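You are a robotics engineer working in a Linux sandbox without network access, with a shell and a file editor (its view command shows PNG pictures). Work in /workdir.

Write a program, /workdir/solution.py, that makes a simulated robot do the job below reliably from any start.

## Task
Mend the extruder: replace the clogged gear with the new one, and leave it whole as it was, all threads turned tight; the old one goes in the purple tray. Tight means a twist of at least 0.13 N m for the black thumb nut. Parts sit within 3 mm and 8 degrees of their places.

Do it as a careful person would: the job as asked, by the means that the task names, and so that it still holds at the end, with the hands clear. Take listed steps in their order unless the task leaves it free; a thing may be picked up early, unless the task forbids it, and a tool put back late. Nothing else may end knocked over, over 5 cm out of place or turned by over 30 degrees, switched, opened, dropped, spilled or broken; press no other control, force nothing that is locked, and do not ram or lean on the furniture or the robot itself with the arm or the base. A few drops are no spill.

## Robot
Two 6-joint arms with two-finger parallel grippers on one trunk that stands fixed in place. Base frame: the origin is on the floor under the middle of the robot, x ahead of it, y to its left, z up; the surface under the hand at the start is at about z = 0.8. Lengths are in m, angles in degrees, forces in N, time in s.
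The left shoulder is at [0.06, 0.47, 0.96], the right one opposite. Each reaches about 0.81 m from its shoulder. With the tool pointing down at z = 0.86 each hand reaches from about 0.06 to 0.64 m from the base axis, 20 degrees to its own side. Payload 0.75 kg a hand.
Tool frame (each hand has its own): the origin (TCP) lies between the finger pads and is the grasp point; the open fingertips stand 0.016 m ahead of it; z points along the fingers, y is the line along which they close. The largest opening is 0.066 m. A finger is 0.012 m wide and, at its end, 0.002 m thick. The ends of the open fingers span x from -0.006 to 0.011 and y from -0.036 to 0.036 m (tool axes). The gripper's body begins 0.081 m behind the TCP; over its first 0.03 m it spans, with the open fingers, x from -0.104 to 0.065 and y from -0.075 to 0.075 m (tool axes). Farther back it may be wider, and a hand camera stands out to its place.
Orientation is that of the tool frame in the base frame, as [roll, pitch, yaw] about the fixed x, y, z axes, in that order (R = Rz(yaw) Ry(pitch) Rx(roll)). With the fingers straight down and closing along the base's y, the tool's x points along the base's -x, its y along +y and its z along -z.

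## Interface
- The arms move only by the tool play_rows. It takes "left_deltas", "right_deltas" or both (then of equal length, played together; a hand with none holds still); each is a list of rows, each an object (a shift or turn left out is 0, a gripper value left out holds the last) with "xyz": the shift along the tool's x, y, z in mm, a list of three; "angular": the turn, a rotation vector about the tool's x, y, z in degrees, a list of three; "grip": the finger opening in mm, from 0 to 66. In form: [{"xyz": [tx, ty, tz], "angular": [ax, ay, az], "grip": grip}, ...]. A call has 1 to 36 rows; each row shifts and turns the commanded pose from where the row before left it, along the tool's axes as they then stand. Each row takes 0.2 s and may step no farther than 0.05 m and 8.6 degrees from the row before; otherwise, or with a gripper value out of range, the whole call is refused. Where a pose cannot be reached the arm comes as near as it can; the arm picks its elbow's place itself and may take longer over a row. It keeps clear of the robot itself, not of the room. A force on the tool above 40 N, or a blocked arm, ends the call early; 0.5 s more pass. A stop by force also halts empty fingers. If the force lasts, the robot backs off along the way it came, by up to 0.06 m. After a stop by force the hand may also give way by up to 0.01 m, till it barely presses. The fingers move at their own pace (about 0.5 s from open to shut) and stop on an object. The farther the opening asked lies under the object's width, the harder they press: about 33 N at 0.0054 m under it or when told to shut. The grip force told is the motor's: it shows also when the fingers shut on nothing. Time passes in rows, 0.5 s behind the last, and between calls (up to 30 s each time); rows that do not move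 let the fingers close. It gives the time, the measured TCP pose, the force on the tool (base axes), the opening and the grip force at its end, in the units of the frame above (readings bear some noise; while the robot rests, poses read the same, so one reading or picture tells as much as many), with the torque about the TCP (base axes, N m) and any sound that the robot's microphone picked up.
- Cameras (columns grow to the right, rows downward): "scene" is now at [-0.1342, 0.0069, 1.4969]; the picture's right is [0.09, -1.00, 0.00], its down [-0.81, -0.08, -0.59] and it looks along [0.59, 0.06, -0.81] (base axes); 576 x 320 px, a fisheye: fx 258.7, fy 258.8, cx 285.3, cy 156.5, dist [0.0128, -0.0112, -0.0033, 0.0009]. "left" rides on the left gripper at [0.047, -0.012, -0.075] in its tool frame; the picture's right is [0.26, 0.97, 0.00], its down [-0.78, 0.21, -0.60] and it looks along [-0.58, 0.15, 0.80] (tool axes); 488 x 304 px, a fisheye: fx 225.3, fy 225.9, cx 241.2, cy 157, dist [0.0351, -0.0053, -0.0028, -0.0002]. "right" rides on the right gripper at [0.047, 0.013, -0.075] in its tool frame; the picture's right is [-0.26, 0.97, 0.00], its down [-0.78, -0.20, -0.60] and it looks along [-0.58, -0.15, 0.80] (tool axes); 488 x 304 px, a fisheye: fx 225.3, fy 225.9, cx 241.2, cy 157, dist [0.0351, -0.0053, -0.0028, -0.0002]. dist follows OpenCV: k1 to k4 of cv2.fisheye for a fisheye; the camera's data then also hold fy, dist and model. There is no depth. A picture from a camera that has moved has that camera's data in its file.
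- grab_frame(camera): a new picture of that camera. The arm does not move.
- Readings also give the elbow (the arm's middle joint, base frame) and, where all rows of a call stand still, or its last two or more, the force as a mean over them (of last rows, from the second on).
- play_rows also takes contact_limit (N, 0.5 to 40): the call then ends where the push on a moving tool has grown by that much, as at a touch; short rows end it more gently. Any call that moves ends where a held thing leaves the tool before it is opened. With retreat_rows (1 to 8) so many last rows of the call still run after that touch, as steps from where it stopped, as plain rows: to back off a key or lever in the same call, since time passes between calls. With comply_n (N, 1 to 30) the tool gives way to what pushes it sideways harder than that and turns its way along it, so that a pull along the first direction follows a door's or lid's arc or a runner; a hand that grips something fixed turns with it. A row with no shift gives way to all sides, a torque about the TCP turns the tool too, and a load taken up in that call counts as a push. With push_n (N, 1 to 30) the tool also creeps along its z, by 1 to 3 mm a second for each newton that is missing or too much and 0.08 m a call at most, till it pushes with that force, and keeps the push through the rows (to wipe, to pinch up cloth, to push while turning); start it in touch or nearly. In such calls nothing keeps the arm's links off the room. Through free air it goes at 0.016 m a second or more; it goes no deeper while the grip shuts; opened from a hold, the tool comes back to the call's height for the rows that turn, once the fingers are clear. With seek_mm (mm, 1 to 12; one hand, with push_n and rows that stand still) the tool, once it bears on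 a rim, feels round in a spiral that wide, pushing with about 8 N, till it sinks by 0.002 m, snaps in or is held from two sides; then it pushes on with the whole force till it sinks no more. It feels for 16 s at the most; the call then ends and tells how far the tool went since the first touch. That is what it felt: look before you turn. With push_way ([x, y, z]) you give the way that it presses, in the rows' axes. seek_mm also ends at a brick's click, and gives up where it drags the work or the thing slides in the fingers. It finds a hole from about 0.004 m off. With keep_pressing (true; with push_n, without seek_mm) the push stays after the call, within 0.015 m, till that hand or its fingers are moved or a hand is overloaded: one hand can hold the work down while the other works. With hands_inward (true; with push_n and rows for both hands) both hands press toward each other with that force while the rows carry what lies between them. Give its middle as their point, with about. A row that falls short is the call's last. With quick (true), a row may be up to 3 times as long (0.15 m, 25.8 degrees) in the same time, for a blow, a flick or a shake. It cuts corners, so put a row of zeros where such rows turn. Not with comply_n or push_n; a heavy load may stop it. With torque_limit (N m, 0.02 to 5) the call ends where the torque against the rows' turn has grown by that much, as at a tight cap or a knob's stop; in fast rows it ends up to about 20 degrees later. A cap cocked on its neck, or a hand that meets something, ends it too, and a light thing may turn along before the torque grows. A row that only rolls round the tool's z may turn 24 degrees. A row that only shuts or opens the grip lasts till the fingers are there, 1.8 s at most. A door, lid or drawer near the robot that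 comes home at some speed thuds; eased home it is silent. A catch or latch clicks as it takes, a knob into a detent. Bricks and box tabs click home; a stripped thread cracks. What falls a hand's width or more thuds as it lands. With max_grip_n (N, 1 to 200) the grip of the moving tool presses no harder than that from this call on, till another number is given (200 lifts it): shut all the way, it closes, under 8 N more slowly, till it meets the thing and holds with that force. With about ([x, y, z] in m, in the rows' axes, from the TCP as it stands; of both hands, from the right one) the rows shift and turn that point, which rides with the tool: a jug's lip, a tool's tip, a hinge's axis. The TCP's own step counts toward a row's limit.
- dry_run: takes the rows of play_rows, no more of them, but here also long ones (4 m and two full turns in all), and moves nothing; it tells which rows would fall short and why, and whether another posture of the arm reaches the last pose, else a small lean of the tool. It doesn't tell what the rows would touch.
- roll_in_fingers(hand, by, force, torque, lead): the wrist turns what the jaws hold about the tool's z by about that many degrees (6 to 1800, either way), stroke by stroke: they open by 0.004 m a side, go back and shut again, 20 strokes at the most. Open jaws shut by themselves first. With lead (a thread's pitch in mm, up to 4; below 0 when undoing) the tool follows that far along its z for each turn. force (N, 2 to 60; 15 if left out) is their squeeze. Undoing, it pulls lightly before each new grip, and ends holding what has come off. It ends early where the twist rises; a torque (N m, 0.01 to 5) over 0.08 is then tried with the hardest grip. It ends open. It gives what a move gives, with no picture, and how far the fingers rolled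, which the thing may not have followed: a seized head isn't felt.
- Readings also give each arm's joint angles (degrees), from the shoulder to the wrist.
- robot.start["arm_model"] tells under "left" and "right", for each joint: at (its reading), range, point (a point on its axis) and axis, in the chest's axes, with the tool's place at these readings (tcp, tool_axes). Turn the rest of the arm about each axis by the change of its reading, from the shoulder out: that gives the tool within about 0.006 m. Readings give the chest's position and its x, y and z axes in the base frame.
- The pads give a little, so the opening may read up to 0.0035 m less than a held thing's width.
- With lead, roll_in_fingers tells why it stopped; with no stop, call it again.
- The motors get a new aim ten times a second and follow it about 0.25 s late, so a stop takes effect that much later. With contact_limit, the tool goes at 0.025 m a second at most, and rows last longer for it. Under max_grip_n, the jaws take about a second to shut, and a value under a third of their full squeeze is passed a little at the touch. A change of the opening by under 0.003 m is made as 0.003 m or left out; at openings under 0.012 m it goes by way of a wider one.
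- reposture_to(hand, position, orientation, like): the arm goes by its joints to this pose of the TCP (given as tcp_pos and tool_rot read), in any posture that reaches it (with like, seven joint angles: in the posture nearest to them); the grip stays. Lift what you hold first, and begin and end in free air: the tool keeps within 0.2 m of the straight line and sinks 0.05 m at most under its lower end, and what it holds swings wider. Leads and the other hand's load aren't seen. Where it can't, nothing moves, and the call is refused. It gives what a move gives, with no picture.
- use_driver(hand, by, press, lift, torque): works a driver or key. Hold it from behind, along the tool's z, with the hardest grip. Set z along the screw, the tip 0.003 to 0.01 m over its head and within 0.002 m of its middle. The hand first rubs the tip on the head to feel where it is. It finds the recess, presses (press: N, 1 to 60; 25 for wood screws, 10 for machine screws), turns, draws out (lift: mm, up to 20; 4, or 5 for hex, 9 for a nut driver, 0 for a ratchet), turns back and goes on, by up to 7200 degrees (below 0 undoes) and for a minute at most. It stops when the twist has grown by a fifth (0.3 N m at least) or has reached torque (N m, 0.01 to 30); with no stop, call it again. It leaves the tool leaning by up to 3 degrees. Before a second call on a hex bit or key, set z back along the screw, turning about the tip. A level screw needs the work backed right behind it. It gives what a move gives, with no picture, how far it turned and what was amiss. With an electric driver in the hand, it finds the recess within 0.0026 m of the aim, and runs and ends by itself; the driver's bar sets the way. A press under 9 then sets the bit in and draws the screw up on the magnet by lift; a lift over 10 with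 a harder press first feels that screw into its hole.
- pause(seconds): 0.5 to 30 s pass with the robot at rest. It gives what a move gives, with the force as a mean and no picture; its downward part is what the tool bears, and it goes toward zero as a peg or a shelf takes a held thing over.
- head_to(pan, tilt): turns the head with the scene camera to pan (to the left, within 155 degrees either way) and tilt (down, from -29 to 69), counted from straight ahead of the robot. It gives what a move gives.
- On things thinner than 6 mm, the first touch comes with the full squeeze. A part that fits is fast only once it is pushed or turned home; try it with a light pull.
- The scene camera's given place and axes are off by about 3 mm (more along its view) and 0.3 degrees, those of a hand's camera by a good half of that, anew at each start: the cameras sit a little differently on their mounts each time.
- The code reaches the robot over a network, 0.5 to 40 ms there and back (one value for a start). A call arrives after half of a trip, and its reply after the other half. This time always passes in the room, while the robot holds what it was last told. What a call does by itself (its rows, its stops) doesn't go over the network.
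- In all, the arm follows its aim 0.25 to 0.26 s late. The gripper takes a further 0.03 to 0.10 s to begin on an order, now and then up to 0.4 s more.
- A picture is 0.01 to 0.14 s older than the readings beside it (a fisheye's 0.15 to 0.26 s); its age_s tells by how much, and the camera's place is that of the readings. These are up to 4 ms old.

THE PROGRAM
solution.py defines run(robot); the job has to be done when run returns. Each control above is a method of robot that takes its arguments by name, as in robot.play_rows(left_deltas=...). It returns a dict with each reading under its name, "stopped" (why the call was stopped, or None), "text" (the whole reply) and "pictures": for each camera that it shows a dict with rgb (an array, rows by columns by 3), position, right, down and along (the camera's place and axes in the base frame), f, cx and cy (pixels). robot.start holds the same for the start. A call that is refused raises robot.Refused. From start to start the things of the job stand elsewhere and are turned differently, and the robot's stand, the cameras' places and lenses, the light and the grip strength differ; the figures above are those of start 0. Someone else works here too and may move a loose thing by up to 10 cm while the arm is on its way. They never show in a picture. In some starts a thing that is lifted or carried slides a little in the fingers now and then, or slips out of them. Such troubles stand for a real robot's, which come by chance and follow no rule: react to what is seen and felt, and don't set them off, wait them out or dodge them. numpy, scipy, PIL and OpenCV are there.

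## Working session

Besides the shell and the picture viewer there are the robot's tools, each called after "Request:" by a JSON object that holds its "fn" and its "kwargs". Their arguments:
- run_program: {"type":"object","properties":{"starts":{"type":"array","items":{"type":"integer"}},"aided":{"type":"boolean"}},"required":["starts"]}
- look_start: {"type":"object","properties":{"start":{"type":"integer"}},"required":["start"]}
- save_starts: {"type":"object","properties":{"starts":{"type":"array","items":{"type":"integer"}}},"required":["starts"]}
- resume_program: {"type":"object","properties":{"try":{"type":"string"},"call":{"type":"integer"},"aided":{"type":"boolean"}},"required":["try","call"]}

Start 0 reads:
clock: 0.0
left_tcp_pos: [0.2949, 0.1961, 1.1082]
left_tool_rot: [179.1, -0.9, 179.8]
left_contact_force: [-0.3, 0.5, -0.3]
left_ft_torque: [0.03, 0.0, -0.02]
left_width: 0.066
left_finger_force: 0.1
left_joint angles: [49.4, 1.9, 0.0, 78.5, 0.1, 100.9, 49.1]
left_elbow: [0.1048, 0.4169, 1.2579]
right_tcp_pos: [0.3483, -0.0511, 1.0255]
right_tool_rot: [-178.9, -0.8, -179.5]
right_contact_force: [-0.4, -0.5, 0.1]
right_ft_torque: [0.01, 0.0, 0.02]
right_width: 0.066
right_finger_force: 0.1
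right_joint angles: [55.4, 34.2, 0.0, 46.1, 0.0, 101.1, 54.9]
right_elbow: [0.184, -0.291, 1.1749]
chest position: [0.0, -0.0001, 0.96]
chest axes: [[1.0, -0.0002, 0.0], [0.0002, 1.0, 0.0], [0.0, 0.0, 1.0]]
head pan, tilt: [5.4, 54.0]
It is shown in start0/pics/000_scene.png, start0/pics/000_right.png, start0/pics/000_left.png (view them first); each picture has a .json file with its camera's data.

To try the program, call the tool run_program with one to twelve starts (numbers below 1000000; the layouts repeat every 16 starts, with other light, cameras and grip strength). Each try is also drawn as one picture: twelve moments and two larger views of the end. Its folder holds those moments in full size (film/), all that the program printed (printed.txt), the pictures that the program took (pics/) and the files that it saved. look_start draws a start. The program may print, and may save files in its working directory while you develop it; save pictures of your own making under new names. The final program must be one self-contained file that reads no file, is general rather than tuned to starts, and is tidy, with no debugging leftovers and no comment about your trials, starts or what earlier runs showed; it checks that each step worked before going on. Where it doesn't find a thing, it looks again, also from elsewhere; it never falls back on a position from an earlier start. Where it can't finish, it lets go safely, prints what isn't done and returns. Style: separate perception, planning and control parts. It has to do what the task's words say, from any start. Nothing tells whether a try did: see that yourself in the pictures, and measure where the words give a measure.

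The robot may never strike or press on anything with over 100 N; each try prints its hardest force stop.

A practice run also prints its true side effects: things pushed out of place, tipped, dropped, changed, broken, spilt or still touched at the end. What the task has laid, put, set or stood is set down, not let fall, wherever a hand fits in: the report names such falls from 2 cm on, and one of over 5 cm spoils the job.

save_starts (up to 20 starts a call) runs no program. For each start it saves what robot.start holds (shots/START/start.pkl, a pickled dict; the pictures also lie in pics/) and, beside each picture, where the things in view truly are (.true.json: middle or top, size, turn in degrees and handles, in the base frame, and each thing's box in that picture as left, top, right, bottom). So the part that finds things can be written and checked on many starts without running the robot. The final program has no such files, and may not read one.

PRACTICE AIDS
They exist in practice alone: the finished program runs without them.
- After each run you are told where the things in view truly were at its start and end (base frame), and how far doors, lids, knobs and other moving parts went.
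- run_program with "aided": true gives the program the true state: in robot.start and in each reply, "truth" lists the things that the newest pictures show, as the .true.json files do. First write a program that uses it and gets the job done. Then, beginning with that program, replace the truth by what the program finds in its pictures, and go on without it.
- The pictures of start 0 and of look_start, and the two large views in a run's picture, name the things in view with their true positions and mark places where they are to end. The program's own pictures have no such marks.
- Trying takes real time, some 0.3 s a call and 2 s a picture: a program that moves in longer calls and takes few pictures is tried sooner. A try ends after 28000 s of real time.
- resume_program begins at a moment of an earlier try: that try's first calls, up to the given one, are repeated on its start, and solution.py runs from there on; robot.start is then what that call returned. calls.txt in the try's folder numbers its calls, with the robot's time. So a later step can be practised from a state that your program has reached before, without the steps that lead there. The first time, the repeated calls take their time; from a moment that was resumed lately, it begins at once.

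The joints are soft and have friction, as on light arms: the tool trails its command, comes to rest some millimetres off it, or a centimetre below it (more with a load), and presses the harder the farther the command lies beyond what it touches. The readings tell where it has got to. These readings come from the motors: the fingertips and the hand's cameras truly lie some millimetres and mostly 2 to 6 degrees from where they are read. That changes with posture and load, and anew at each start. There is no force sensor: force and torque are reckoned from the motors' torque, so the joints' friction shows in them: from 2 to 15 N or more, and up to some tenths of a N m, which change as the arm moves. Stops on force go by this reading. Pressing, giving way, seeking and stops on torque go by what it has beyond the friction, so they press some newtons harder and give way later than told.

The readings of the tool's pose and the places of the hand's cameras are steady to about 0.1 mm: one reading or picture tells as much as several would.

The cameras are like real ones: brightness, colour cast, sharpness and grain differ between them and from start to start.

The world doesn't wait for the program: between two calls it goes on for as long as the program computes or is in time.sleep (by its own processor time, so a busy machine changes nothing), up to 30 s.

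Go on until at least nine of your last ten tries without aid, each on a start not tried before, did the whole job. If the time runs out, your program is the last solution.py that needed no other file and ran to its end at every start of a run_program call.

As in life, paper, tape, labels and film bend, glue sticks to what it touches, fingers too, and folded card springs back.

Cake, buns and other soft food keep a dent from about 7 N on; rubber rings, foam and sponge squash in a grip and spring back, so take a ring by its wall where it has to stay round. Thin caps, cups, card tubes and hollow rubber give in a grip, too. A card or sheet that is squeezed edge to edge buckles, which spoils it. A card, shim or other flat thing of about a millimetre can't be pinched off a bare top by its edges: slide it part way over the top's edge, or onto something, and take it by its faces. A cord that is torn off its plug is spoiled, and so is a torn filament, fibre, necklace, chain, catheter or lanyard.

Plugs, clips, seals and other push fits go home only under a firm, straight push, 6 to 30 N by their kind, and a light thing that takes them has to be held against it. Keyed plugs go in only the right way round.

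```bash
cd /workdir; ls -laR . | head -50; cat start0/pics/*.json; nproc; free -g; python3 -V
```

```text
.:
total 16
drwxr-xr-x  4 agent agent 4096 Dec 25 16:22 .
drwxr-xr-x 22 root  root  4096 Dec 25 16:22 ..
drwxr-xr-x  2 agent agent 4096 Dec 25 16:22 pics
drwxr-xr-x  3 agent agent 4096 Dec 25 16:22 start0

./pics:
total 8
drwxr-xr-x 2 agent agent 4096 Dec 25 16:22 .
drwxr-xr-x 4 agent agent 4096 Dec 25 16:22 ..

./start0:
total 12
drwxr-xr-x 3 agent agent 4096 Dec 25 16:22 .
drwxr-xr-x 4 agent agent 4096 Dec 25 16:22 ..
drwxr-xr-x 2 agent agent 4096 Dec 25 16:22 pics

./start0/pics:
total 668
drwxr-xr-x 2 agent agent   4096 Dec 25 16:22 .
drwxr-xr-x 3 agent agent   4096 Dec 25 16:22 ..
-rw-r--r-- 1 agent agent    274 Jan  1  1970 000_left.json
-rw-r--r-- 1 agent agent 194296 Jan  1  1970 000_left.png
-rw-r--r-- 1 agent agent    276 Jan  1  1970 000_right.json
-rw-r--r-- 1 agent agent 187625 Jan  1  1970 000_right.png
-rw-r--r-- 1 agent agent    275 Jan  1  1970 000_scene.json
-rw-r--r-- 1 agent agent 276760 Jan  1  1970 000_scene.png
{"position": [0.2481, 0.1827, 1.1833], "right": [-0.2517, 0.9677, 0.0174], "down": [0.7846, 0.1935, 0.5891], "along": [0.5667, 0.1619, -0.8079], "f": 225.3, "cx": 241.2, "cy": 157.0, "fy": 225.9, "dist": [0.0351, -0.0053, -0.0028, -0.0002], "model": "fisheye", "age_s": 0.2}{"position": [0.3028, -0.0367, 1.1013], "right": [0.248, 0.9685, -0.0239], "down": [0.7848, -0.1864, 0.591], "along": [0.568, -0.1653, -0.8063], "f": 225.3, "cx": 241.2, "cy": 157.0, "fy": 225.9, "dist": [0.0351, -0.0053, -0.0028, -0.0002], "model": "fisheye", "age_s": 0.176}{"position": [-0.1342, 0.0069, 1.4969], "right": [0.0935, -0.9956, 0.0], "down": [-0.8052, -0.0756, -0.5882], "along": [0.5856, 0.055, -0.8087], "f": 258.7, "cx": 285.3, "cy": 156.5, "fy": 258.8,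 "dist": [0.0128, -0.0112, -0.0033, 0.0009], "model": "fisheye", "age_s": 0.221}2
               total        used        free      shared  buff/cache   available
Mem:               3           0           3           0           0           3
Swap:              0           0           0
Python 3.13.15
```

View /workdir/start0/pics/000_scene.png

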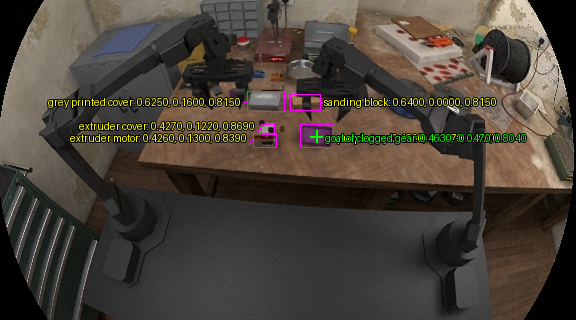

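View /workdir/start0/pics/000_right.png

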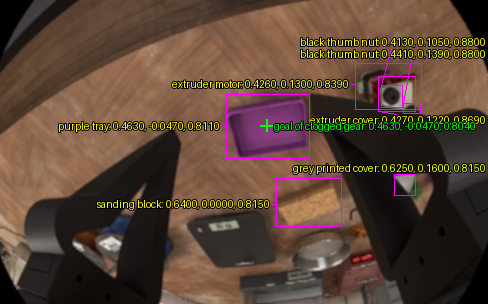

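View /workdir/start0/pics/000_left.png

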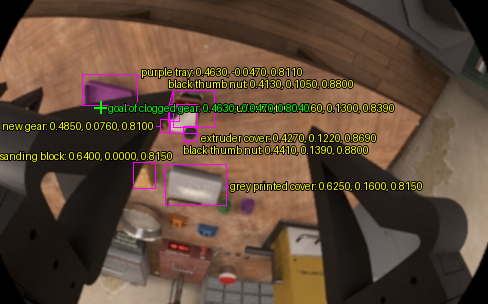

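Request:
{"fn": "save_starts", "kwargs": {"starts": [0,1,2,3,4,5,6,7,8,9,10,11,12,13,14,15]}}

```text
shots/0: start.pkl, pics/000_scene.true.json, pics/000_right.true.json, pics/000_left.true.json
shots/1: start.pkl, pics/000_scene.true.json, pics/000_right.true.json, pics/000_left.true.json
shots/2: start.pkl, pics/000_scene.true.json, pics/000_right.true.json, pics/000_left.true.json
shots/3: start.pkl, pics/000_scene.true.json, pics/000_right.true.json, pics/000_left.true.json
shots/4: start.pkl, pics/000_scene.true.json, pics/000_right.true.json, pics/000_left.true.json
shots/5: start.pkl, pics/000_scene.true.json, pics/000_right.true.json, pics/000_left.true.json
shots/6: start.pkl, pics/000_scene.true.json, pics/000_right.true.json, pics/000_left.true.json
shots/7: start.pkl, pics/000_scene.true.json, pics/000_right.true.json, pics/000_left.true.json
shots/8: start.pkl, pics/000_scene.true.json, pics/000_right.true.json, pics/000_left.true.json
shots/9: start.pkl, pics/000_scene.true.json, pics/000_right.true.json, pics/000_left.true.json
shots/10: start.pkl, pics/000_scene.true.json, pics/000_right.true.json, pics/000_left.true.json
shots/11: start.pkl, pics/000_scene.true.json, pics/000_right.true.json, pics/000_left.true.json
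shots/12: start.pkl, pics/000_scene.true.json, pics/000_right.true.json, pics/000_left.true.json
shots/13: start.pkl, pics/000_scene.true.json, pics/000_right.true.json, pics/000_left.true.json
shots/14: start.pkl, pics/000_scene.true.json, pics/000_right.true.json, pics/000_left.true.json
shots/15: start.pkl, pics/000_scene.true.json, pics/000_right.true.json, pics/000_left.true.json
```

Request:
{"fn": "look_start", "kwargs": {"start": 1}}

```text
clock: 0.0
left_tcp_pos: [0.3596, 0.2141, 1.0282]
left_tool_rot: [179.2, -0.9, 179.8]
left_contact_force: [-0.3, -0.2, 0.2]
left_ft_torque: [-0.04, 0.02, -0.01]
left_width: 0.066
left_finger_force: 0.1
left_joint angles: [40.5, 7.6, 0.0, 86.5, 0.0, 87.1, 40.3]
left_elbow: [0.1351, 0.406, 1.2489]
right_tcp_pos: [0.283, -0.0556, 1.0881]
right_tool_rot: [-178.9, -0.7, -179.5]
right_contact_force: [-0.9, 0.1, -0.3]
right_ft_torque: [0.03, -0.03, -0.01]
right_width: 0.066
right_finger_force: 0.0
right_joint angles: [61.7, 26.6, 0.0, 46.7, 0.1, 108.0, 61.2]
right_elbow: [0.1491, -0.3049, 1.201]
chest position: [0.0, -0.0002, 0.9601]
chest axes: [[1.0, 0.0, 0.0], [0.0, 1.0, 0.0], [0.0, 0.0, 1.0]]
head pan, tilt: [5.9, 61.5]
pictures: runs/002_start1/pics/000_scene.png, runs/002_start1/pics/000_right.png, runs/002_start1/pics/000_left.png
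```

```bash
cd /workdir; for i in 0 1; do for c in scene left right; do echo $i $c; cat shots/$i/pics/000_$c.true.json; echo; done; done; ls shots/0/pics; python3 -c "
import pickle
d=pickle.load(open('shots/0/start.pkl','rb'))
for k,v in d.items():
    if k=='pictures':
        for c,p in v.items(): print(c,{a:(b if a!='rgb' else b.shape) for a,b in p.items()})
    else: print(k,repr(v))
"; pip list 2>/dev/null
```

```text
0 scene
{"time_s": 0.0, "things": [{"name": "extruder motor", "centre": [0.426, 0.13, 0.839], "size": [0.042, 0.074, 0.078], "yaw": -174.0, "tilt": 0, "foot_top_z": [0.8, 0.878], "box": [253, 133, 276, 147]}, {"name": "new gear", "centre": [0.485, 0.076, 0.81], "size": [0.015, 0.015, 0.02], "yaw": 22.0, "tilt": 0, "foot_top_z": [0.8, 0.82]}, {"name": "extruder cover", "centre": [0.427, 0.122, 0.869], "size": [0.042, 0.042, 0.008], "yaw": -174.0, "tilt": 0, "foot_top_z": [0.865, 0.873], "box": [261, 124, 274, 134]}, {"name": "black thumb nut", "centre": [0.441, 0.139, 0.88], "size": [0.02, 0.02, 0.013], "yaw": -174.0, "tilt": 0, "foot_top_z": [0.873, 0.886]}, {"name": "black thumb nut", "centre": [0.413, 0.105, 0.88], "size": [0.02, 0.02, 0.013], "yaw": -174.0, "tilt": 0, "foot_top_z": [0.873, 0.886]}, {"name": "worn tray", "top": [0.463, -0.047, 0.804], "size": [0.104, 0.074], "yaw": -92.0}, {"name": "purple tray", "centre": [0.463, -0.047, 0.811], "size": [0.11, 0.08, 0.022], "yaw": -92.0, "tilt": 0, "foot_top_z": [0.8, 0.822], "box": [300, 124, 333, 147]}, {"name": "sanding block", "centre": [0.64, 0.0, 0.815], "size": [0.11, 0.062, 0.03], "yaw": -75.0, "tilt": 0, "foot_top_z": [0.8, 0.83], "box": [290, 94, 320, 110]}, {"name": "grey printed cover", "centre": [0.625, 0.16, 0.815], "size": [0.15, 0.08, 0.03], "yaw": -90.0, "tilt": 0, "foot_top_z":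 [0.8, 0.83], "box": [247, 91, 284, 111]}]}
0 left
{"time_s": 0.0, "things": [{"name": "extruder motor", "centre": [0.426, 0.13, 0.839], "size": [0.042, 0.074, 0.078], "yaw": -174.0, "tilt": 0, "foot_top_z": [0.8, 0.878], "box": [173, 90, 214, 127]}, {"name": "new gear", "centre": [0.485, 0.076, 0.81], "size": [0.015, 0.015, 0.02], "yaw": 22.0, "tilt": 0, "foot_top_z": [0.8, 0.82], "box": [160, 119, 170, 132]}, {"name": "extruder cover", "centre": [0.427, 0.122, 0.869], "size": [0.042, 0.042, 0.008], "yaw": -174.0, "tilt": 0, "foot_top_z": [0.865, 0.873], "box": [169, 104, 197, 133]}, {"name": "black thumb nut", "centre": [0.441, 0.139, 0.88], "size": [0.02, 0.02, 0.013], "yaw": -174.0, "tilt": 0, "foot_top_z": [0.873, 0.886], "box": [183, 126, 197, 140]}, {"name": "black thumb nut", "centre": [0.413, 0.105, 0.88], "size": [0.02, 0.02, 0.013], "yaw": -174.0, "tilt": 0, "foot_top_z": [0.873, 0.886], "box": [168, 106, 179, 121]}, {"name": "worn tray", "top": [0.463, -0.047, 0.804], "size": [0.104, 0.074], "yaw": -92.0}, {"name": "purple tray", "centre": [0.463, -0.047, 0.811], "size": [0.11, 0.08, 0.022], "yaw": -92.0, "tilt": 0, "foot_top_z": [0.8, 0.822], "box": [82, 74, 137, 105]}, {"name": "sanding block", "centre": [0.64, 0.0, 0.815], "size": [0.11, 0.062, 0.03], "yaw": -75.0, "tilt": 0, "foot_top_z": [0.8, 0.83], "box": [133, 162, 155, 188]}, {"name": "grey printed cover", "centre": [0.625, 0.16, 0.815], "size": [0.15, 0.08, 0.03], "yaw": -90.0, "tilt": 0, "foot_top_z": [0.8, 0.83], "box": [165, 164, 226, 205]}]}
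0 right
{"time_s": 0.0, "things": [{"name": "extruder motor", "centre": [0.426, 0.13, 0.839], "size": [0.042, 0.074, 0.078], "yaw": -174.0, "tilt": 0, "foot_top_z": [0.8, 0.878], "box": [355, 63, 421, 109]}, {"name": "new gear", "centre": [0.485, 0.076, 0.81], "size": [0.015, 0.015, 0.02], "yaw": 22.0, "tilt": 0, "foot_top_z": [0.8, 0.82]}, {"name": "extruder cover", "centre": [0.427, 0.122, 0.869], "size": [0.042, 0.042, 0.008], "yaw": -174.0, "tilt": 0, "foot_top_z": [0.865, 0.873], "box": [378, 76, 415, 111]}, {"name": "black thumb nut", "centre": [0.441, 0.139, 0.88], "size": [0.02, 0.02, 0.013], "yaw": -174.0, "tilt": 0, "foot_top_z": [0.873, 0.886], "box": [403, 103, 420, 113]}, {"name": "black thumb nut", "centre": [0.413, 0.105, 0.88], "size": [0.02, 0.02, 0.013], "yaw": -174.0, "tilt": 0, "foot_top_z": [0.873, 0.886], "box": [381, 85, 402, 107]}, {"name": "worn tray", "top": [0.463, -0.047, 0.804], "size": [0.104, 0.074], "yaw": -92.0}, {"name": "purple tray", "centre": [0.463, -0.047, 0.811], "size": [0.11, 0.08, 0.022], "yaw": -92.0, "tilt": 0, "foot_top_z": [0.8, 0.822], "box": [226, 94, 309, 158]}, {"name": "sanding block", "centre": [0.64, 0.0, 0.815], "size": [0.11, 0.062, 0.03], "yaw": -75.0, "tilt": 0, "foot_top_z": [0.8, 0.83], "box": [276, 178, 341, 226]}, {"name": "grey printed cover", "centre": [0.625, 0.16, 0.815], "size": [0.15, 0.08, 0.03], "yaw": -90.0, "tilt": 0, "foot_top_z": [0.8, 0.83], "box": [394, 174, 415, 195]}]}
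1 scene
{"time_s": 0.0, "things": [{"name": "extruder motor", "centre": [0.365, 0.079, 0.839], "size": [0.042, 0.074, 0.078], "yaw": -131.0, "tilt": 0, "foot_top_z": [0.8, 0.878], "box": [274, 107, 291, 125]}, {"name": "new gear", "centre": [0.417, -0.056, 0.81], "size": [0.015, 0.015, 0.02], "yaw": -73.0, "tilt": 0, "foot_top_z": [0.8, 0.82]}, {"name": "extruder cover", "centre": [0.372, 0.073, 0.869], "size": [0.042, 0.042, 0.008], "yaw": -131.0, "tilt": 0, "foot_top_z": [0.865, 0.873], "box": [272, 97, 290, 112]}, {"name": "black thumb nut", "centre": [0.37, 0.095, 0.88], "size": [0.02, 0.02, 0.013], "yaw": -131.0, "tilt": 0, "foot_top_z": [0.873, 0.886]}, {"name": "black thumb nut", "centre": [0.373, 0.051, 0.88], "size": [0.02, 0.02, 0.013], "yaw": -131.0, "tilt": 0, "foot_top_z": [0.873, 0.886]}, {"name": "worn tray", "top": [0.311, -0.054, 0.804], "size": [0.104, 0.074], "yaw": 77.0}, {"name": "purple tray", "centre": [0.311, -0.054, 0.811], "size": [0.11, 0.08, 0.022], "yaw": 77.0, "tilt": 0, "foot_top_z": [0.8, 0.822], "box": [300, 120, 339, 151]}, {"name": "grey printed cover", "centre": [0.525, 0.11, 0.815], "size": [0.15, 0.08, 0.03], "yaw": -90.0, "tilt": 0, "foot_top_z": [0.8, 0.83], "box": [257, 71, 297, 94]}, {"name": "purple misprint", "centre": [0.56, 0.25, 0.818], "size": [0.036, 0.036, 0.035], "yaw": -90.0, "tilt": 0, "foot_top_z": [0.8, 0.835], "box": [236, 68, 247, 80]}, {"name": "green misprint", "centre": [0.58, 0.195, 0.817], "size": [0.036, 0.036, 0.035], "yaw": -90.0, "tilt": 0, "foot_top_z": [0.8, 0.835], "box": [251, 65, 262, 77]}, {"name": "hex key", "centre": [0.62, 0.09, 0.802], "size": [0.095, 0.036, 0.005], "yaw": -85.0, "tilt": 0, "foot_top_z": [0.8, 0.805], "handles": [[0.604, 0.098, 0.802]]}, {"name": "sanding block", "centre": [0.54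, -0.05, 0.815], "size": [0.11, 0.062, 0.03], "yaw": -75.0, "tilt": 0, "foot_top_z": [0.8, 0.83], "box": [304, 73, 338, 93]}, {"name": "scrap mill crank", "centre": [0.68, 0.413, 0.935], "handles": [[0.68, 0.315, 0.866]], "moves": "turns", "axis": [0.0, -1.0, 0.0], "pivot": [0.68, 0.38, 0.951], "now": 0.0, "shut_open": [0.0, 360.0]}, {"name": "blue printed mount", "centre": [0.71, 0.17, 0.81], "size": [0.06, 0.038, 0.02], "yaw": -90.0, "tilt": 0, "foot_top_z": [0.8, 0.82], "box": [260, 46, 275, 56]}, {"name": "orange printed mount", "centre": [0.69, 0.08, 0.81], "size": [0.06, 0.038, 0.02], "yaw": -90.0, "tilt": 0, "foot_top_z": [0.8, 0.82], "box": [282, 50, 297, 60]}, {"name": "scrap mill drawer", "centre": [0.669, 0.44, 0.841], "handles": [[0.59, 0.44, 0.855]], "moves": "slides", "axis": [-1.0, 0.0, 0.0], "now": 0.0, "shut_open": [0.0, 0.085], "box": [183, 44, 211, 65]}]}
1 left
{"time_s": 0.0, "things": [{"name": "extruder motor", "centre": [0.365, 0.079, 0.839], "size": [0.042, 0.074, 0.078], "yaw": -131.0, "tilt": 0, "foot_top_z": [0.8, 0.878], "box": [114, 8, 164, 74]}, {"name": "new gear", "centre": [0.417, -0.056, 0.81], "size": [0.015, 0.015, 0.02], "yaw": -73.0, "tilt": 0, "foot_top_z": [0.8, 0.82], "box": [57, 63, 73, 78]}, {"name": "extruder cover", "centre": [0.372, 0.073, 0.869], "size": [0.042, 0.042, 0.008], "yaw": -131.0, "tilt": 0, "foot_top_z": [0.865, 0.873], "box": [93, 23, 146, 84]}, {"name": "black thumb nut", "centre": [0.37, 0.095, 0.88], "size": [0.02, 0.02, 0.013], "yaw": -131.0, "tilt": 0, "foot_top_z": [0.873, 0.886], "box": [117, 47, 141, 70]}, {"name": "black thumb nut", "centre": [0.373, 0.051, 0.88], "size": [0.02, 0.02, 0.013], "yaw": -131.0, "tilt": 0, "foot_top_z": [0.873, 0.886], "box": [83, 46, 106, 70]}, {"name": "worn tray", "top":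 [0.311, -0.054, 0.804], "size": [0.104, 0.074], "yaw": 77.0}, {"name": "purple tray", "centre": [0.311, -0.054, 0.811], "size": [0.11, 0.08, 0.022], "yaw": 77.0, "tilt": 0, "foot_top_z": [0.8, 0.822], "box": [10, -59, 121, 61]}, {"name": "grey printed cover", "centre": [0.525, 0.11, 0.815], "size": [0.15, 0.08, 0.03], "yaw": -90.0, "tilt": 0, "foot_top_z": [0.8, 0.83], "box": [147, 121, 205, 174]}, {"name": "purple misprint", "centre": [0.56, 0.25, 0.818], "size": [0.036, 0.036, 0.035], "yaw": -90.0, "tilt": 0, "foot_top_z": [0.8, 0.835], "box": [227, 162, 250, 190]}, {"name": "green misprint", "centre": [0.58, 0.195, 0.817], "size": [0.036, 0.036, 0.035], "yaw": -90.0, "tilt": 0, "foot_top_z": [0.8, 0.835], "box": [194, 166, 218, 191]}, {"name": "hex key", "centre": [0.62, 0.09, 0.802], "size": [0.095, 0.036, 0.005], "yaw": -85.0, "tilt": 0, "foot_top_z": [0.8, 0.805], "handles": [[0.604, 0.098, 0.802]], "box": [144, 172, 174, 179]}, {"name": "sanding block", "centre": [0.54, -0.05, 0.815], "size": [0.11, 0.062, 0.03], "yaw": -75.0, "tilt": 0, "foot_top_z": [0.8, 0.83]}, {"name": "scrap mill crank", "centre": [0.68, 0.413, 0.935], "handles": [[0.68, 0.315, 0.866]], "moves": "turns", "axis": [0.0, -1.0, 0.0], "pivot": [0.68, 0.38, 0.951], "now": 0.0, "shut_open": [0.0, 360.0], "box": [240, 234, 301, 291]}, {"name": "blue printed mount", "centre": [0.71, 0.17, 0.81], "size": [0.06, 0.038, 0.02], "yaw": -90.0, "tilt": 0, "foot_top_z": [0.8, 0.82], "box": [175, 208, 204, 229]}, {"name": "orange printed mount", "centre": [0.69, 0.08, 0.81], "size": [0.06, 0.038, 0.02], "yaw": -90.0, "tilt": 0, "foot_top_z": [0.8, 0.82], "box": [134, 194, 163, 216]}, {"name": "scrap mill drawer", "centre": [0.669, 0.44, 0.841], "handles": [[0.59, 0.44, 0.855]], "moves": "slides", "axis": [-1.0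, 0.0, 0.0], "now": 0.0, "shut_open": [0.0, 0.085], "box": [296, 206, 321, 247]}]}
1 right
{"time_s": 0.0, "things": [{"name": "extruder motor", "centre": [0.365, 0.079, 0.839], "size": [0.042, 0.074, 0.078], "yaw": -131.0, "tilt": 0, "foot_top_z": [0.8, 0.878], "box": [308, 39, 354, 86]}, {"name": "new gear", "centre": [0.417, -0.056, 0.81], "size": [0.015, 0.015, 0.02], "yaw": -73.0, "tilt": 0, "foot_top_z": [0.8, 0.82], "box": [254, 101, 262, 113]}, {"name": "extruder cover", "centre": [0.372, 0.073, 0.869], "size": [0.042, 0.042, 0.008], "yaw": -131.0, "tilt": 0, "foot_top_z": [0.865, 0.873], "box": [319, 59, 357, 95]}, {"name": "black thumb nut", "centre": [0.37, 0.095, 0.88], "size": [0.02, 0.02, 0.013], "yaw": -131.0, "tilt": 0, "foot_top_z": [0.873, 0.886], "box": [349, 72, 367, 90]}, {"name": "black thumb nut", "centre": [0.373, 0.051, 0.88], "size": [0.02, 0.02, 0.013], "yaw": -131.0, "tilt": 0, "foot_top_z": [0.873, 0.886], "box": [320, 79, 337, 92]}, {"name": "worn tray", "top": [0.311, -0.054, 0.804], "size": [0.104, 0.074], "yaw": 77.0}, {"name": "purple tray", "centre": [0.311, -0.054, 0.811], "size": [0.11, 0.08, 0.022], "yaw": 77.0, "tilt": 0, "foot_top_z": [0.8, 0.822], "box": [200, 22, 282, 78]}, {"name": "grey printed cover", "centre": [0.525, 0.11, 0.815], "size": [0.15, 0.08, 0.03], "yaw": -90.0, "tilt": 0, "foot_top_z": [0.8, 0.83], "box": [314, 124, 339, 162]}, {"name": "purple misprint", "centre": [0.56, 0.25, 0.818], "size": [0.036, 0.036, 0.035], "yaw": -90.0, "tilt": 0, "foot_top_z": [0.8, 0.835]}, {"name": "green misprint", "centre": [0.58, 0.195, 0.817], "size": [0.036, 0.036, 0.035], "yaw": -90.0, "tilt": 0, "foot_top_z": [0.8, 0.835]}, {"name": "hex key", "centre": [0.62, 0.09, 0.802], "size": [0.095, 0.036, 0.005], "yaw": -85.0, "tilt": 0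, "foot_top_z": [0.8, 0.805], "handles": [[0.604, 0.098, 0.802]], "box": [320, 163, 342, 180]}, {"name": "sanding block", "centre": [0.54, -0.05, 0.815], "size": [0.11, 0.062, 0.03], "yaw": -75.0, "tilt": 0, "foot_top_z": [0.8, 0.83], "box": [245, 134, 306, 183]}, {"name": "scrap mill crank", "centre": [0.68, 0.413, 0.935], "handles": [[0.68, 0.315, 0.866]], "moves": "turns", "axis": [0.0, -1.0, 0.0], "pivot": [0.68, 0.38, 0.951], "now": 0.0, "shut_open": [0.0, 360.0], "box": [412, 174, 454, 205]}, {"name": "blue printed mount", "centre": [0.71, 0.17, 0.81], "size": [0.06, 0.038, 0.02], "yaw": -90.0, "tilt": 0, "foot_top_z": [0.8, 0.82]}, {"name": "orange printed mount", "centre": [0.69, 0.08, 0.81], "size": [0.06, 0.038, 0.02], "yaw": -90.0, "tilt": 0, "foot_top_z": [0.8, 0.82], "box": [322, 180, 347, 200]}, {"name": "scrap mill drawer", "centre": [0.669, 0.44, 0.841], "handles": [[0.59, 0.44, 0.855]], "moves": "slides", "axis": [-1.0, 0.0, 0.0], "now": 0.0, "shut_open": [0.0, 0.085]}]}
000_left.json
000_left.png
000_left.true.json
000_right.json
000_right.png
000_right.true.json
000_scene.json
000_scene.png
000_scene.true.json
stopped None
text 'clock: 0.0\nleft_tcp_pos: [0.2949, 0.1961, 1.1082]\nleft_tool_rot: [179.1, -0.9, 179.8]\nleft_contact_force: [-0.3, 0.5, -0.3]\nleft_ft_torque: [0.03, 0.0, -0.02]\nleft_width: 0.066\nleft_finger_force: 0.1\nleft_joint angles: [49.4, 1.9, 0.0, 78.5, 0.1, 100.9, 49.1]\nleft_elbow: [0.1048, 0.4169, 1.2579]\nright_tcp_pos: [0.3483, -0.0511, 1.0255]\nright_tool_rot: [-178.9, -0.8, -179.5]\nright_contact_force: [-0.4, -0.5, 0.1]\nright_ft_torque: [0.01, 0.0, 0.02]\nright_width: 0.066\nright_finger_force: 0.1\nright_joint angles: [55.4, 34.2, 0.0, 46.1, 0.0, 101.1, 54.9]\nright_elbow: [0.184, -0.291, 1.1749]\nchest position: [0.0, -0.0001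, 0.96]\nchest axes: [[1.0, -0.0002, 0.0], [0.0002, 1.0, 0.0], [0.0, 0.0, 1.0]]\nhead pan, tilt: [5.4, 54.0]'
clock 0.0
left_tcp_pos [0.2949, 0.1961, 1.1082]
left_tool_rot [179.1, -0.9, 179.8]
left_contact_force [-0.3, 0.5, -0.3]
left_ft_torque [0.03, 0.0, -0.02]
left_width 0.066
left_finger_force 0.1
left_joint angles [49.4, 1.9, 0.0, 78.5, 0.1, 100.9, 49.1]
left_elbow [0.1048, 0.4169, 1.2579]
right_tcp_pos [0.3483, -0.0511, 1.0255]
right_tool_rot [-178.9, -0.8, -179.5]
right_contact_force [-0.4, -0.5, 0.1]
right_ft_torque [0.01, 0.0, 0.02]
right_width 0.066
right_finger_force 0.1
right_joint angles [55.4, 34.2, 0.0, 46.1, 0.0, 101.1, 54.9]
right_elbow [0.184, -0.291, 1.1749]
chest position [0.0, -0.0001, 0.96]
chest axes [[1.0, -0.0002, 0.0], [0.0002, 1.0, 0.0], [0.0, 0.0, 1.0]]
head pan, tilt [5.4, 54.0]
scene {'position': array([-0.1342,  0.0069,  1.4969]), 'right': array([ 0.0935, -0.9956,  0.    ]), 'down': array([-0.8052, -0.0756, -0.5882]), 'along': array([ 0.5856,  0.055 , -0.8087]), 'f': 258.7, 'cx': 285.3, 'cy': 156.5, 'fy': 258.8, 'dist': array([ 0.0128, -0.0112, -0.0033,  0.0009]), 'model': 'fisheye', 'age_s': 0.221, 'rgb': (320, 576, 3)}
right {'position': array([ 0.3028, -0.0367,  1.1013]), 'right': array([ 0.248 ,  0.9685, -0.0239]), 'down': array([ 0.7848, -0.1864,  0.591 ]), 'along': array([ 0.568 , -0.1653, -0.8063]), 'f': 225.3, 'cx': 241.2, 'cy': 157.0, 'fy': 225.9, 'dist': array([ 0.0351, -0.0053, -0.0028, -0.0002]), 'model': 'fisheye', 'age_s': 0.176, 'rgb': (304, 488, 3)}
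left {'position': array([0.2481, 0.1827, 1.1833]), 'right': array([-0.2517,  0.9677,  0.0174]), 'down': array([0.7846, 0.1935, 0.5891]), 'along': array([ 0.5667,  0.1619, -0.8079]), 'f': 225.3, 'cx': 241.2, 'cy': 157.0, 'fy': 225.9, 'dist': array([ 0.0351, -0.0053, -0.0028, -0.0002]), 'model': 'fisheye', 'age_s': 0.2, 'rgb': (304, 488, 3)}
arm_model {'left': {'at': [49.35, 1.87, 0.0, 78.53, 0.11, 100.86, 49.15], 'range': [[-175.0, 175.0], [-104.0, 70.0], [0.0, 0.0], [2.0, 178.0], [-175.0, 175.0], [-105.0, 126.0], [-175.0, 175.0]], 'point': [[0.06, 0.47, -0.048], [0.06, 0.47, 0.0], [0.06, 0.47, 0.0], [0.1051, 0.4174, 0.2979], [0.2336, 0.2678, 0.3313], [0.2978, 0.193, 0.3479], [0.2962, 0.1946, 0.2432]], 'axis': [[0.0, 0.0, -1.0], [0.7587, 0.6514, 0.0], [0.0, 0.0, 0.0], [0.7587, 0.6514, 0.0], [-0.6423, 0.7481, -0.1668], [0.7589, 0.6512, -0.0019], [0.0158, -0.0155, 0.9998]], 'slides': [False, False, False, False, False, False, False], 'tcp': [0.2947, 0.1961, 0.1482], 'tool_axes': [[-0.9999, 0.003, 0.015], [0.0032, 0.9999, 0.0155], [-0.015, 0.0155, -0.9998]]}, 'right': {'at': [55.45, 34.21, 0.0, 46.1, 0.05, 101.11, 54.89], 'range': [[-175.0, 175.0], [-104.0, 70.0], [0.0, 0.0], [2.0, 178.0], [-175.0, 175.0], [-105.0, 126.0], [-175.0, 175.0]], 'point': [[0.06, -0.47, -0.0481], [0.06, -0.47, 0.0], [0.06, -0.47, 0.0], [0.1836, -0.2905, 0.2146], [0.2954, -0.1281, 0.2482], [0.3513, -0.0469, 0.265], [0.3498, -0.049, 0.1603]], 'axis': [[0.0, 0.0, 1.0], [-0.8236, 0.5672, 0.0], [0.0, 0.0, 0.0], [-0.8236, 0.5672, 0.0], [0.5591, 0.8119, 0.1682], [-0.8237, 0.567, 0.0008], [-0.0148, -0.02, -0.9997]], 'slides': [False, False, False, False, False, False, False], 'tcp': [0.3484, -0.051, 0.0654], 'tool_axes': [[-0.9999, -0.009, 0.0142], [-0.0093, 0.9998, -0.0199], [-0.014, -0.02, -0.9997]]}}
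```

View /workdir/runs/002_start1/pics/000_scene.png

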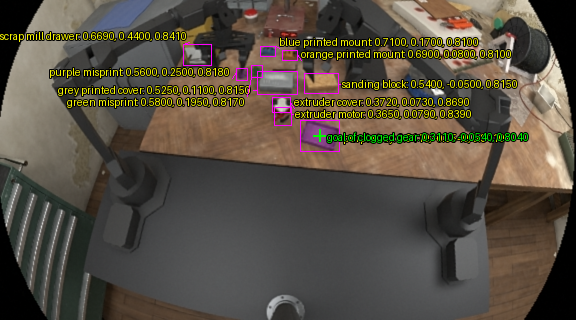

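```bash
cd /workdir; mkdir -p dev; cat > dev/tab.py <<'E'
import json,pickle,glob,numpy as np
for i in range(16):
    T={}
    for c in ['scene','left','right']:
        for t in json.load(open(f'shots/{i}/pics/000_{c}.true.json'))['things']:
            T.setdefault(t['name'],[])
            e=(tuple(t.get('centre',t.get('top'))),t.get('yaw'),tuple(t.get('size',[])))
            if e not in T[t['name']]: T[t['name']].append(e)
    d=pickle.load(open(f'shots/{i}/start.pkl','rb'))
    print(i,d['head pan, tilt'],d['left_tcp_pos'],d['right_tcp_pos'],d['chest position'])
    for k in T:
        if any(s in k for s in ['extruder','gear','nut','purple tray','grey','sanding']): print('   ',k,T[k])
    print('    others',[k for k in T if not any(s in k for s in ['extruder','gear','nut','purple tray','grey','sanding'])])
E
python3 dev/tab.py
python3 -c "
import cv2,numpy as np
for c in ['scene','left','right']:
    ims=[cv2.imread(f'shots/{i}/pics/000_{c}.png') for i in range(16)]
    print(set(i.shape for i in ims))
    m=np.vstack([np.hstack(ims[r*3:r*3+3]) for r in range(4)])
    cv2.imwrite(f'dev/m_{c}.png',m)
"; python3 -c "import cv2,scipy,numpy;print(cv2.__version__,scipy.__version__,numpy.__version__)"; python3 -c "import matplotlib"; python3 -c "import torch"; python3 -c "import mujoco"; which gcc g++
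```

```text
0 [5.4, 54.0] [0.2949, 0.1961, 1.1082] [0.3483, -0.0511, 1.0255] [0.0, -0.0001, 0.96]
    extruder motor [((0.426, 0.13, 0.839), -174.0, (0.042, 0.074, 0.078))]
    new gear [((0.485, 0.076, 0.81), 22.0, (0.015, 0.015, 0.02))]
    extruder cover [((0.427, 0.122, 0.869), -174.0, (0.042, 0.042, 0.008))]
    black thumb nut [((0.441, 0.139, 0.88), -174.0, (0.02, 0.02, 0.013)), ((0.413, 0.105, 0.88), -174.0, (0.02, 0.02, 0.013))]
    purple tray [((0.463, -0.047, 0.811), -92.0, (0.11, 0.08, 0.022))]
    sanding block [((0.64, 0.0, 0.815), -75.0, (0.11, 0.062, 0.03))]
    grey printed cover [((0.625, 0.16, 0.815), -90.0, (0.15, 0.08, 0.03))]
    others ['worn tray']
1 [5.9, 61.5] [0.3596, 0.2141, 1.0282] [0.283, -0.0556, 1.0881] [0.0, -0.0002, 0.9601]
    extruder motor [((0.365, 0.079, 0.839), -131.0, (0.042, 0.074, 0.078))]
    new gear [((0.417, -0.056, 0.81), -73.0, (0.015, 0.015, 0.02))]
    extruder cover [((0.372, 0.073, 0.869), -131.0, (0.042, 0.042, 0.008))]
    black thumb nut [((0.37, 0.095, 0.88), -131.0, (0.02, 0.02, 0.013)), ((0.373, 0.051, 0.88), -131.0, (0.02, 0.02, 0.013))]
    purple tray [((0.311, -0.054, 0.811), 77.0, (0.11, 0.08, 0.022))]
    grey printed cover [((0.525, 0.11, 0.815), -90.0, (0.15, 0.08, 0.03))]
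    sanding block [((0.54, -0.05, 0.815), -75.0, (0.11, 0.062, 0.03))]
    others ['worn tray', 'purple misprint', 'green misprint', 'hex key', 'scrap mill crank', 'blue printed mount', 'orange printed mount', 'scrap mill drawer']
2 [-19.1, 68.8] [0.3058, 0.1788, 1.0898] [0.3341, -0.1138, 1.0273] [0.0001, -0.0001, 0.9601]
    extruder motor [((0.399, 0.083, 0.839), -40.0, (0.042, 0.074, 0.078))]
    new gear [((0.463, 0.088, 0.81), 174.0, (0.015, 0.015, 0.02))]
    extruder cover [((0.405, 0.089, 0.869), -40.0, (0.042, 0.042, 0.008))]
    black thumb nut [((0.383, 0.087, 0.88), -40.0, (0.02, 0.02, 0.013)), ((0.427, 0.091, 0.88), -40.0, (0.02, 0.02, 0.013))]
    purple tray [((0.439, -0.046, 0.811), -50.0, (0.11, 0.08, 0.022))]
    sanding block [((0.64, 0.0, 0.815), -75.0, (0.11, 0.062, 0.03))]
    grey printed cover [((0.625, 0.16, 0.815), -90.0, (0.15, 0.08, 0.03))]
    others ['worn tray', 'kitchen scale tare button']
3 [-29.4, 68.8] [0.309, 0.1722, 1.0641] [0.3401, -0.0914, 1.0265] [0.0001, -0.0001, 0.96]
    extruder motor [((0.296, 0.091, 0.839), -114.0, (0.042, 0.074, 0.078))]
    new gear [((0.351, -0.025, 0.81), 134.0, (0.015, 0.015, 0.02))]
    extruder cover [((0.304, 0.087, 0.869), -114.0, (0.042, 0.042, 0.008))]
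    black thumb nut [((0.296, 0.107, 0.88), -114.0, (0.02, 0.02, 0.013)), ((0.312, 0.067, 0.88), -114.0, (0.02, 0.02, 0.013))]
    purple tray [((0.37, -0.15, 0.811), -87.0, (0.11, 0.08, 0.022))]
    sanding block [((0.54, 0.0, 0.815), -75.0, (0.11, 0.062, 0.03))]
    grey printed cover [((0.525, 0.16, 0.815), -90.0, (0.15, 0.08, 0.03))]
    others ['worn tray', 'kitchen scale tare button', 'green misprint', 'purple misprint', 'kitchen scale', 'hex key']
4 [-29.0, 67.4] [0.3125, 0.1657, 1.0537] [0.2711, -0.1008, 1.0874] [0.0001, -0.0001, 0.9601]
    extruder motor [((0.399, 0.047, 0.839), -133.0, (0.042, 0.074, 0.078))]
    new gear [((0.372, 0.121, 0.81), 173.0, (0.015, 0.015, 0.02))]
    extruder cover [((0.406, 0.041, 0.869), -133.0, (0.042, 0.042, 0.008))]
    purple tray [((0.346, -0.115, 0.811), -91.0, (0.11, 0.08, 0.022))]
    grey printed cover [((0.525, 0.06, 0.815), -90.0, (0.15, 0.08, 0.03))]
    sanding block [((0.54, -0.1, 0.815), -75.0, (0.11, 0.062, 0.03))]
    others ['worn tray', 'purple misprint', 'green misprint', 'hex key', 'scrap mill crank']
5 [10.6, 53.8] [0.2655, 0.1169, 1.0786] [0.305, -0.1795, 1.0612] [0.0001, 0.0001, 0.9601]
    extruder motor [((0.428, -0.025, 0.839), -88.0, (0.042, 0.074, 0.078))]
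    new gear [((0.281, 0.102, 0.81), -8.0, (0.015, 0.015, 0.02))]
    extruder cover [((0.437, -0.025, 0.869), -88.0, (0.042, 0.042, 0.008))]
    black thumb nut [((0.421, -0.01, 0.88), -88.0, (0.02, 0.02, 0.013)), ((0.453, -0.04, 0.88), -88.0, (0.02, 0.02, 0.013))]
    purple tray [((0.37, -0.15, 0.811), -87.0, (0.11, 0.08, 0.022))]
    grey printed cover [((0.525, 0.16, 0.815), -90.0, (0.15, 0.08, 0.03))]
    sanding block [((0.54, 0.0, 0.815), -75.0, (0.11, 0.062, 0.03))]
    others ['worn tray', 'kitchen scale tare button', 'kitchen scale', 'green misprint', 'purple misprint', 'hex key']
6 [46.7, 45.3] [0.2937, 0.3946, 1.0575] [0.395, -0.4705, 1.0345] [-0.0002, -0.0, 0.96]
    extruder motor [((0.343, 0.238, 0.839), -79.0, (0.042, 0.074, 0.078))]
    extruder cover [((0.352, 0.24, 0.869), -79.0, (0.042, 0.042, 0.008))]
    black thumb nut [((0.333, 0.252, 0.88), -79.0, (0.02, 0.02, 0.013)), ((0.37, 0.228, 0.88), -79.0, (0.02, 0.02, 0.013))]
    grey printed cover [((0.525, 0.21, 0.815), -90.0, (0.15, 0.08, 0.03))]
    purple tray [((0.392, 0.113, 0.811), 120.0, (0.11, 0.08, 0.022))]
    others ['worn tray', 'blue pla filament spool', 'orange petg filament spool', 'purple misprint', 'green misprint', 'scrap mill crank']
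7 [9.5, 68.6] [0.3349, 0.2516, 1.0862] [0.3472, -0.0567, 1.0258] [-0.0001, 0.0001, 0.96]
    extruder motor [((0.354, 0.109, 0.839), -31.0, (0.042, 0.074, 0.078))]
    new gear [((0.233, -0.148, 0.81), -144.0, (0.015, 0.015, 0.02))]
    extruder cover [((0.358, 0.116, 0.869), -31.0, (0.042, 0.042, 0.008))]
    black thumb nut [((0.337, 0.111, 0.88), -31.0, (0.02, 0.02, 0.013)), ((0.38, 0.122, 0.88), -31.0, (0.02, 0.02, 0.013))]
    purple tray [((0.343, -0.149, 0.811), 158.0, (0.11, 0.08, 0.022))]
    sanding block [((0.54, -0.1, 0.815), -75.0, (0.11, 0.062, 0.03))]
    grey printed cover [((0.525, 0.06, 0.815), -90.0, (0.15, 0.08, 0.03))]
    others ['worn tray', 'hex key', 'purple misprint', 'green misprint', 'scrap mill crank', 'orange printed mount', 'steel parts dish', 'kitchen scale']
8 [19.3, 38.2] [0.3419, 0.2421, 1.0832] [0.3508, -0.0265, 1.0254] [-0.0002, 0.0001, 0.9598]
    extruder motor [((0.291, 0.049, 0.839), -62.0, (0.042, 0.074, 0.078))]
    new gear [((0.301, 0.172, 0.81), -140.0, (0.015, 0.015, 0.02))]
    extruder cover [((0.298, 0.053, 0.869), -62.0, (0.042, 0.042, 0.008))]
    black thumb nut [((0.277, 0.06, 0.88), -62.0, (0.02, 0.02, 0.013)), ((0.319, 0.046, 0.88), -62.0, (0.02, 0.02, 0.013))]
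    purple tray [((0.41, 0.098, 0.811), 87.0, (0.11, 0.08, 0.022))]
    sanding block [((0.54, 0.1, 0.815), -75.0, (0.11, 0.062, 0.03))]
    grey printed cover [((0.525, 0.26, 0.815), -90.0, (0.15, 0.08, 0.03))]
    others ['worn tray', 'kitchen scale tare button', 'green misprint', 'kitchen scale', 'purple misprint', 'hex key', 'orange printed mount']
9 [7.0, 38.7] [0.3721, 0.2455, 1.0285] [0.2754, -0.0865, 1.0888] [0.0001, 0.0002, 0.96]
    extruder motor [((0.417, 0.089, 0.839), -85.0, (0.042, 0.074, 0.078))]
    new gear [((0.355, 0.153, 0.81), 153.0, (0.015, 0.015, 0.02))]
    extruder cover [((0.426, 0.09, 0.869), -85.0, (0.042, 0.042, 0.008))]
    black thumb nut [((0.409, 0.104, 0.88), -85.0, (0.02, 0.02, 0.013)), ((0.443, 0.076, 0.88), -85.0, (0.02, 0.02, 0.013))]
    grey printed cover [((0.625, 0.26, 0.815), -90.0, (0.15, 0.08, 0.03))]
    purple tray [((0.47, -0.05, 0.811), -87.0, (0.11, 0.08, 0.022))]
    sanding block [((0.64, 0.1, 0.815), -75.0, (0.11, 0.062, 0.03))]
    others ['worn tray', 'green misprint', 'purple misprint', 'hex key']
10 [41.7, 68.8] [0.2757, 0.3563, 1.1138] [0.2874, 0.0063, 1.0257] [0.0001, -0.0, 0.9601]
    extruder motor [((0.419, 0.255, 0.839), -143.0, (0.042, 0.074, 0.078))]
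    new gear [((0.335, 0.161, 0.81), 82.0, (0.015, 0.015, 0.02))]
    extruder cover [((0.424, 0.248, 0.869), -143.0, (0.042, 0.042, 0.008))]
    black thumb nut [((0.427, 0.27, 0.88), -143.0, (0.02, 0.02, 0.013))]
    purple tray [((0.35, 0.042, 0.811), 123.0, (0.11, 0.08, 0.022))]
    sanding block [((0.54, 0.0, 0.815), -75.0, (0.11, 0.062, 0.03))]
    grey printed cover [((0.525, 0.16, 0.815), -90.0, (0.15, 0.08, 0.03))]
    others ['worn tray', 'hex key', 'purple misprint', 'green misprint']
11 [-4.1, 60.9] [0.2877, 0.3046, 1.1591] [0.2867, 0.0075, 1.0254] [0.0002, 0.0001, 0.9601]
    extruder motor [((0.363, 0.266, 0.839), -19.0, (0.042, 0.074, 0.078))]
    new gear [((0.24, 0.204, 0.81), -13.0, (0.015, 0.015, 0.02))]
    extruder cover [((0.366, 0.274, 0.869), -19.0, (0.042, 0.042, 0.008))]
    black thumb nut [((0.346, 0.264, 0.88), -19.0, (0.02, 0.02, 0.013)), ((0.385, 0.284, 0.88), -19.0, (0.02, 0.02, 0.013))]
    clogged gear [((0.366, 0.274, 0.854), -19.0, (0.015, 0.015, 0.02))]
    purple tray [((0.37, -0.1, 0.811), -87.0, (0.11, 0.08, 0.022))]
    sanding block [((0.54, 0.05, 0.815), -75.0, (0.11, 0.062, 0.03))]
    grey printed cover [((0.525, 0.21, 0.815), -90.0, (0.15, 0.08, 0.03))]
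    others ['worn tray', 'hex key', 'kitchen scale', 'purple misprint']
12 [26.4, 40.4] [0.292, 0.2013, 1.123] [0.283, -0.0523, 1.0813] [-0.0, 0.0, 0.9599]
    extruder motor [((0.353, 0.055, 0.839), -85.0, (0.042, 0.074, 0.078))]
    new gear [((0.319, 0.287, 0.81), 169.0, (0.015, 0.015, 0.02))]
    extruder cover [((0.362, 0.056, 0.869), -85.0, (0.042, 0.042, 0.008))]
    black thumb nut [((0.345, 0.07, 0.88), -85.0, (0.02, 0.02, 0.013)), ((0.379, 0.042, 0.88), -85.0, (0.02, 0.02, 0.013))]
    purple tray [((0.37, -0.1, 0.811), -87.0, (0.11, 0.08, 0.022))]
    sanding block [((0.54, 0.05, 0.815), -75.0, (0.11, 0.062, 0.03))]
    grey printed cover [((0.525, 0.21, 0.815), -90.0, (0.15, 0.08, 0.03))]
    others ['worn tray', 'green misprint', 'purple misprint']
13 [25.2, 49.0] [0.286, 0.2104, 1.1126] [0.2785, -0.075, 1.0886] [-0.0001, 0.0001, 0.96]
    extruder motor [((0.422, 0.109, 0.839), -103.0, (0.042, 0.074, 0.078))]
    new gear [((0.33, 0.088, 0.81), -146.0, (0.015, 0.015, 0.02))]
    extruder cover [((0.43, 0.107, 0.869), -103.0, (0.042, 0.042, 0.008))]
    black thumb nut [((0.418, 0.125, 0.88), -103.0, (0.02, 0.02, 0.013))]
    purple tray [((0.42, -0.1, 0.811), -87.0, (0.11, 0.08, 0.022))]
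    grey printed cover [((0.575, 0.21, 0.815), -90.0, (0.15, 0.08, 0.03))]
    sanding block [((0.59, 0.05, 0.815), -75.0, (0.11, 0.062, 0.03))]
    others ['worn tray']
14 [-3.0, 34.9] [0.3267, 0.2613, 1.0518] [0.3399, -0.0936, 1.0265] [-0.0002, -0.0001, 0.9599]
    extruder motor [((0.26, 0.073, 0.839), -94.0, (0.042, 0.074, 0.078))]
    new gear [((0.415, 0.078, 0.81), -111.0, (0.015, 0.015, 0.02))]
    extruder cover [((0.268, 0.072, 0.869), -94.0, (0.042, 0.042, 0.008))]
    black thumb nut [((0.254, 0.089, 0.88), -94.0, (0.02, 0.02, 0.013)), ((0.283, 0.056, 0.88), -94.0, (0.02, 0.02, 0.013))]
    purple tray [((0.415, -0.056, 0.811), -11.0, (0.11, 0.08, 0.022))]
    sanding block [((0.54, 0.0, 0.815), -75.0, (0.11, 0.062, 0.03))]
    grey printed cover [((0.525, 0.16, 0.815), -90.0, (0.15, 0.08, 0.03))]
    others ['worn tray', 'kitchen scale tare button', 'purple misprint', 'green misprint', 'kitchen scale', 'hex key', 'scrap mill crank']
15 [-9.8, 64.9] [0.2997, 0.1904, 1.1188] [0.3479, -0.0559, 1.0262] [-0.0001, 0.0001, 0.96]
    extruder motor [((0.425, 0.069, 0.839), -103.0, (0.042, 0.074, 0.078))]
    new gear [((0.473, 0.287, 0.81), 96.0, (0.015, 0.015, 0.02))]
    extruder cover [((0.433, 0.067, 0.869), -103.0, (0.042, 0.042, 0.008))]
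    black thumb nut [((0.422, 0.085, 0.88), -103.0, (0.02, 0.02, 0.013))]
    purple tray [((0.42, -0.05, 0.811), -87.0, (0.11, 0.08, 0.022))]
    sanding block [((0.59, 0.1, 0.815), -75.0, (0.11, 0.062, 0.03))]
    grey printed cover [((0.575, 0.26, 0.815), -90.0, (0.15, 0.08, 0.03))]
    others ['worn tray', 'kitchen scale tare button', 'kitchen scale']
{(320, 576, 3)}
{(304, 488, 3)}
{(304, 488, 3)}
4.12.0 1.16.1 2.3.5Traceback (most recent call last):
  File "<string>", line 1, in <module>
    import matplotlib
ModuleNotFoundError: No module named 'matplotlib'
Traceback (most recent call last):
  File "<string>", line 1, in <module>
    import torch
ModuleNotFoundError: No module named 'torch'
which: no gcc in (/usr/local/sbin:/usr/local/bin:/usr/sbin:/usr/bin:/sbin:/bin)
which: no g++ in (/usr/local/sbin:/usr/local/bin:/usr/sbin:/usr/bin:/sbin:/bin)
```

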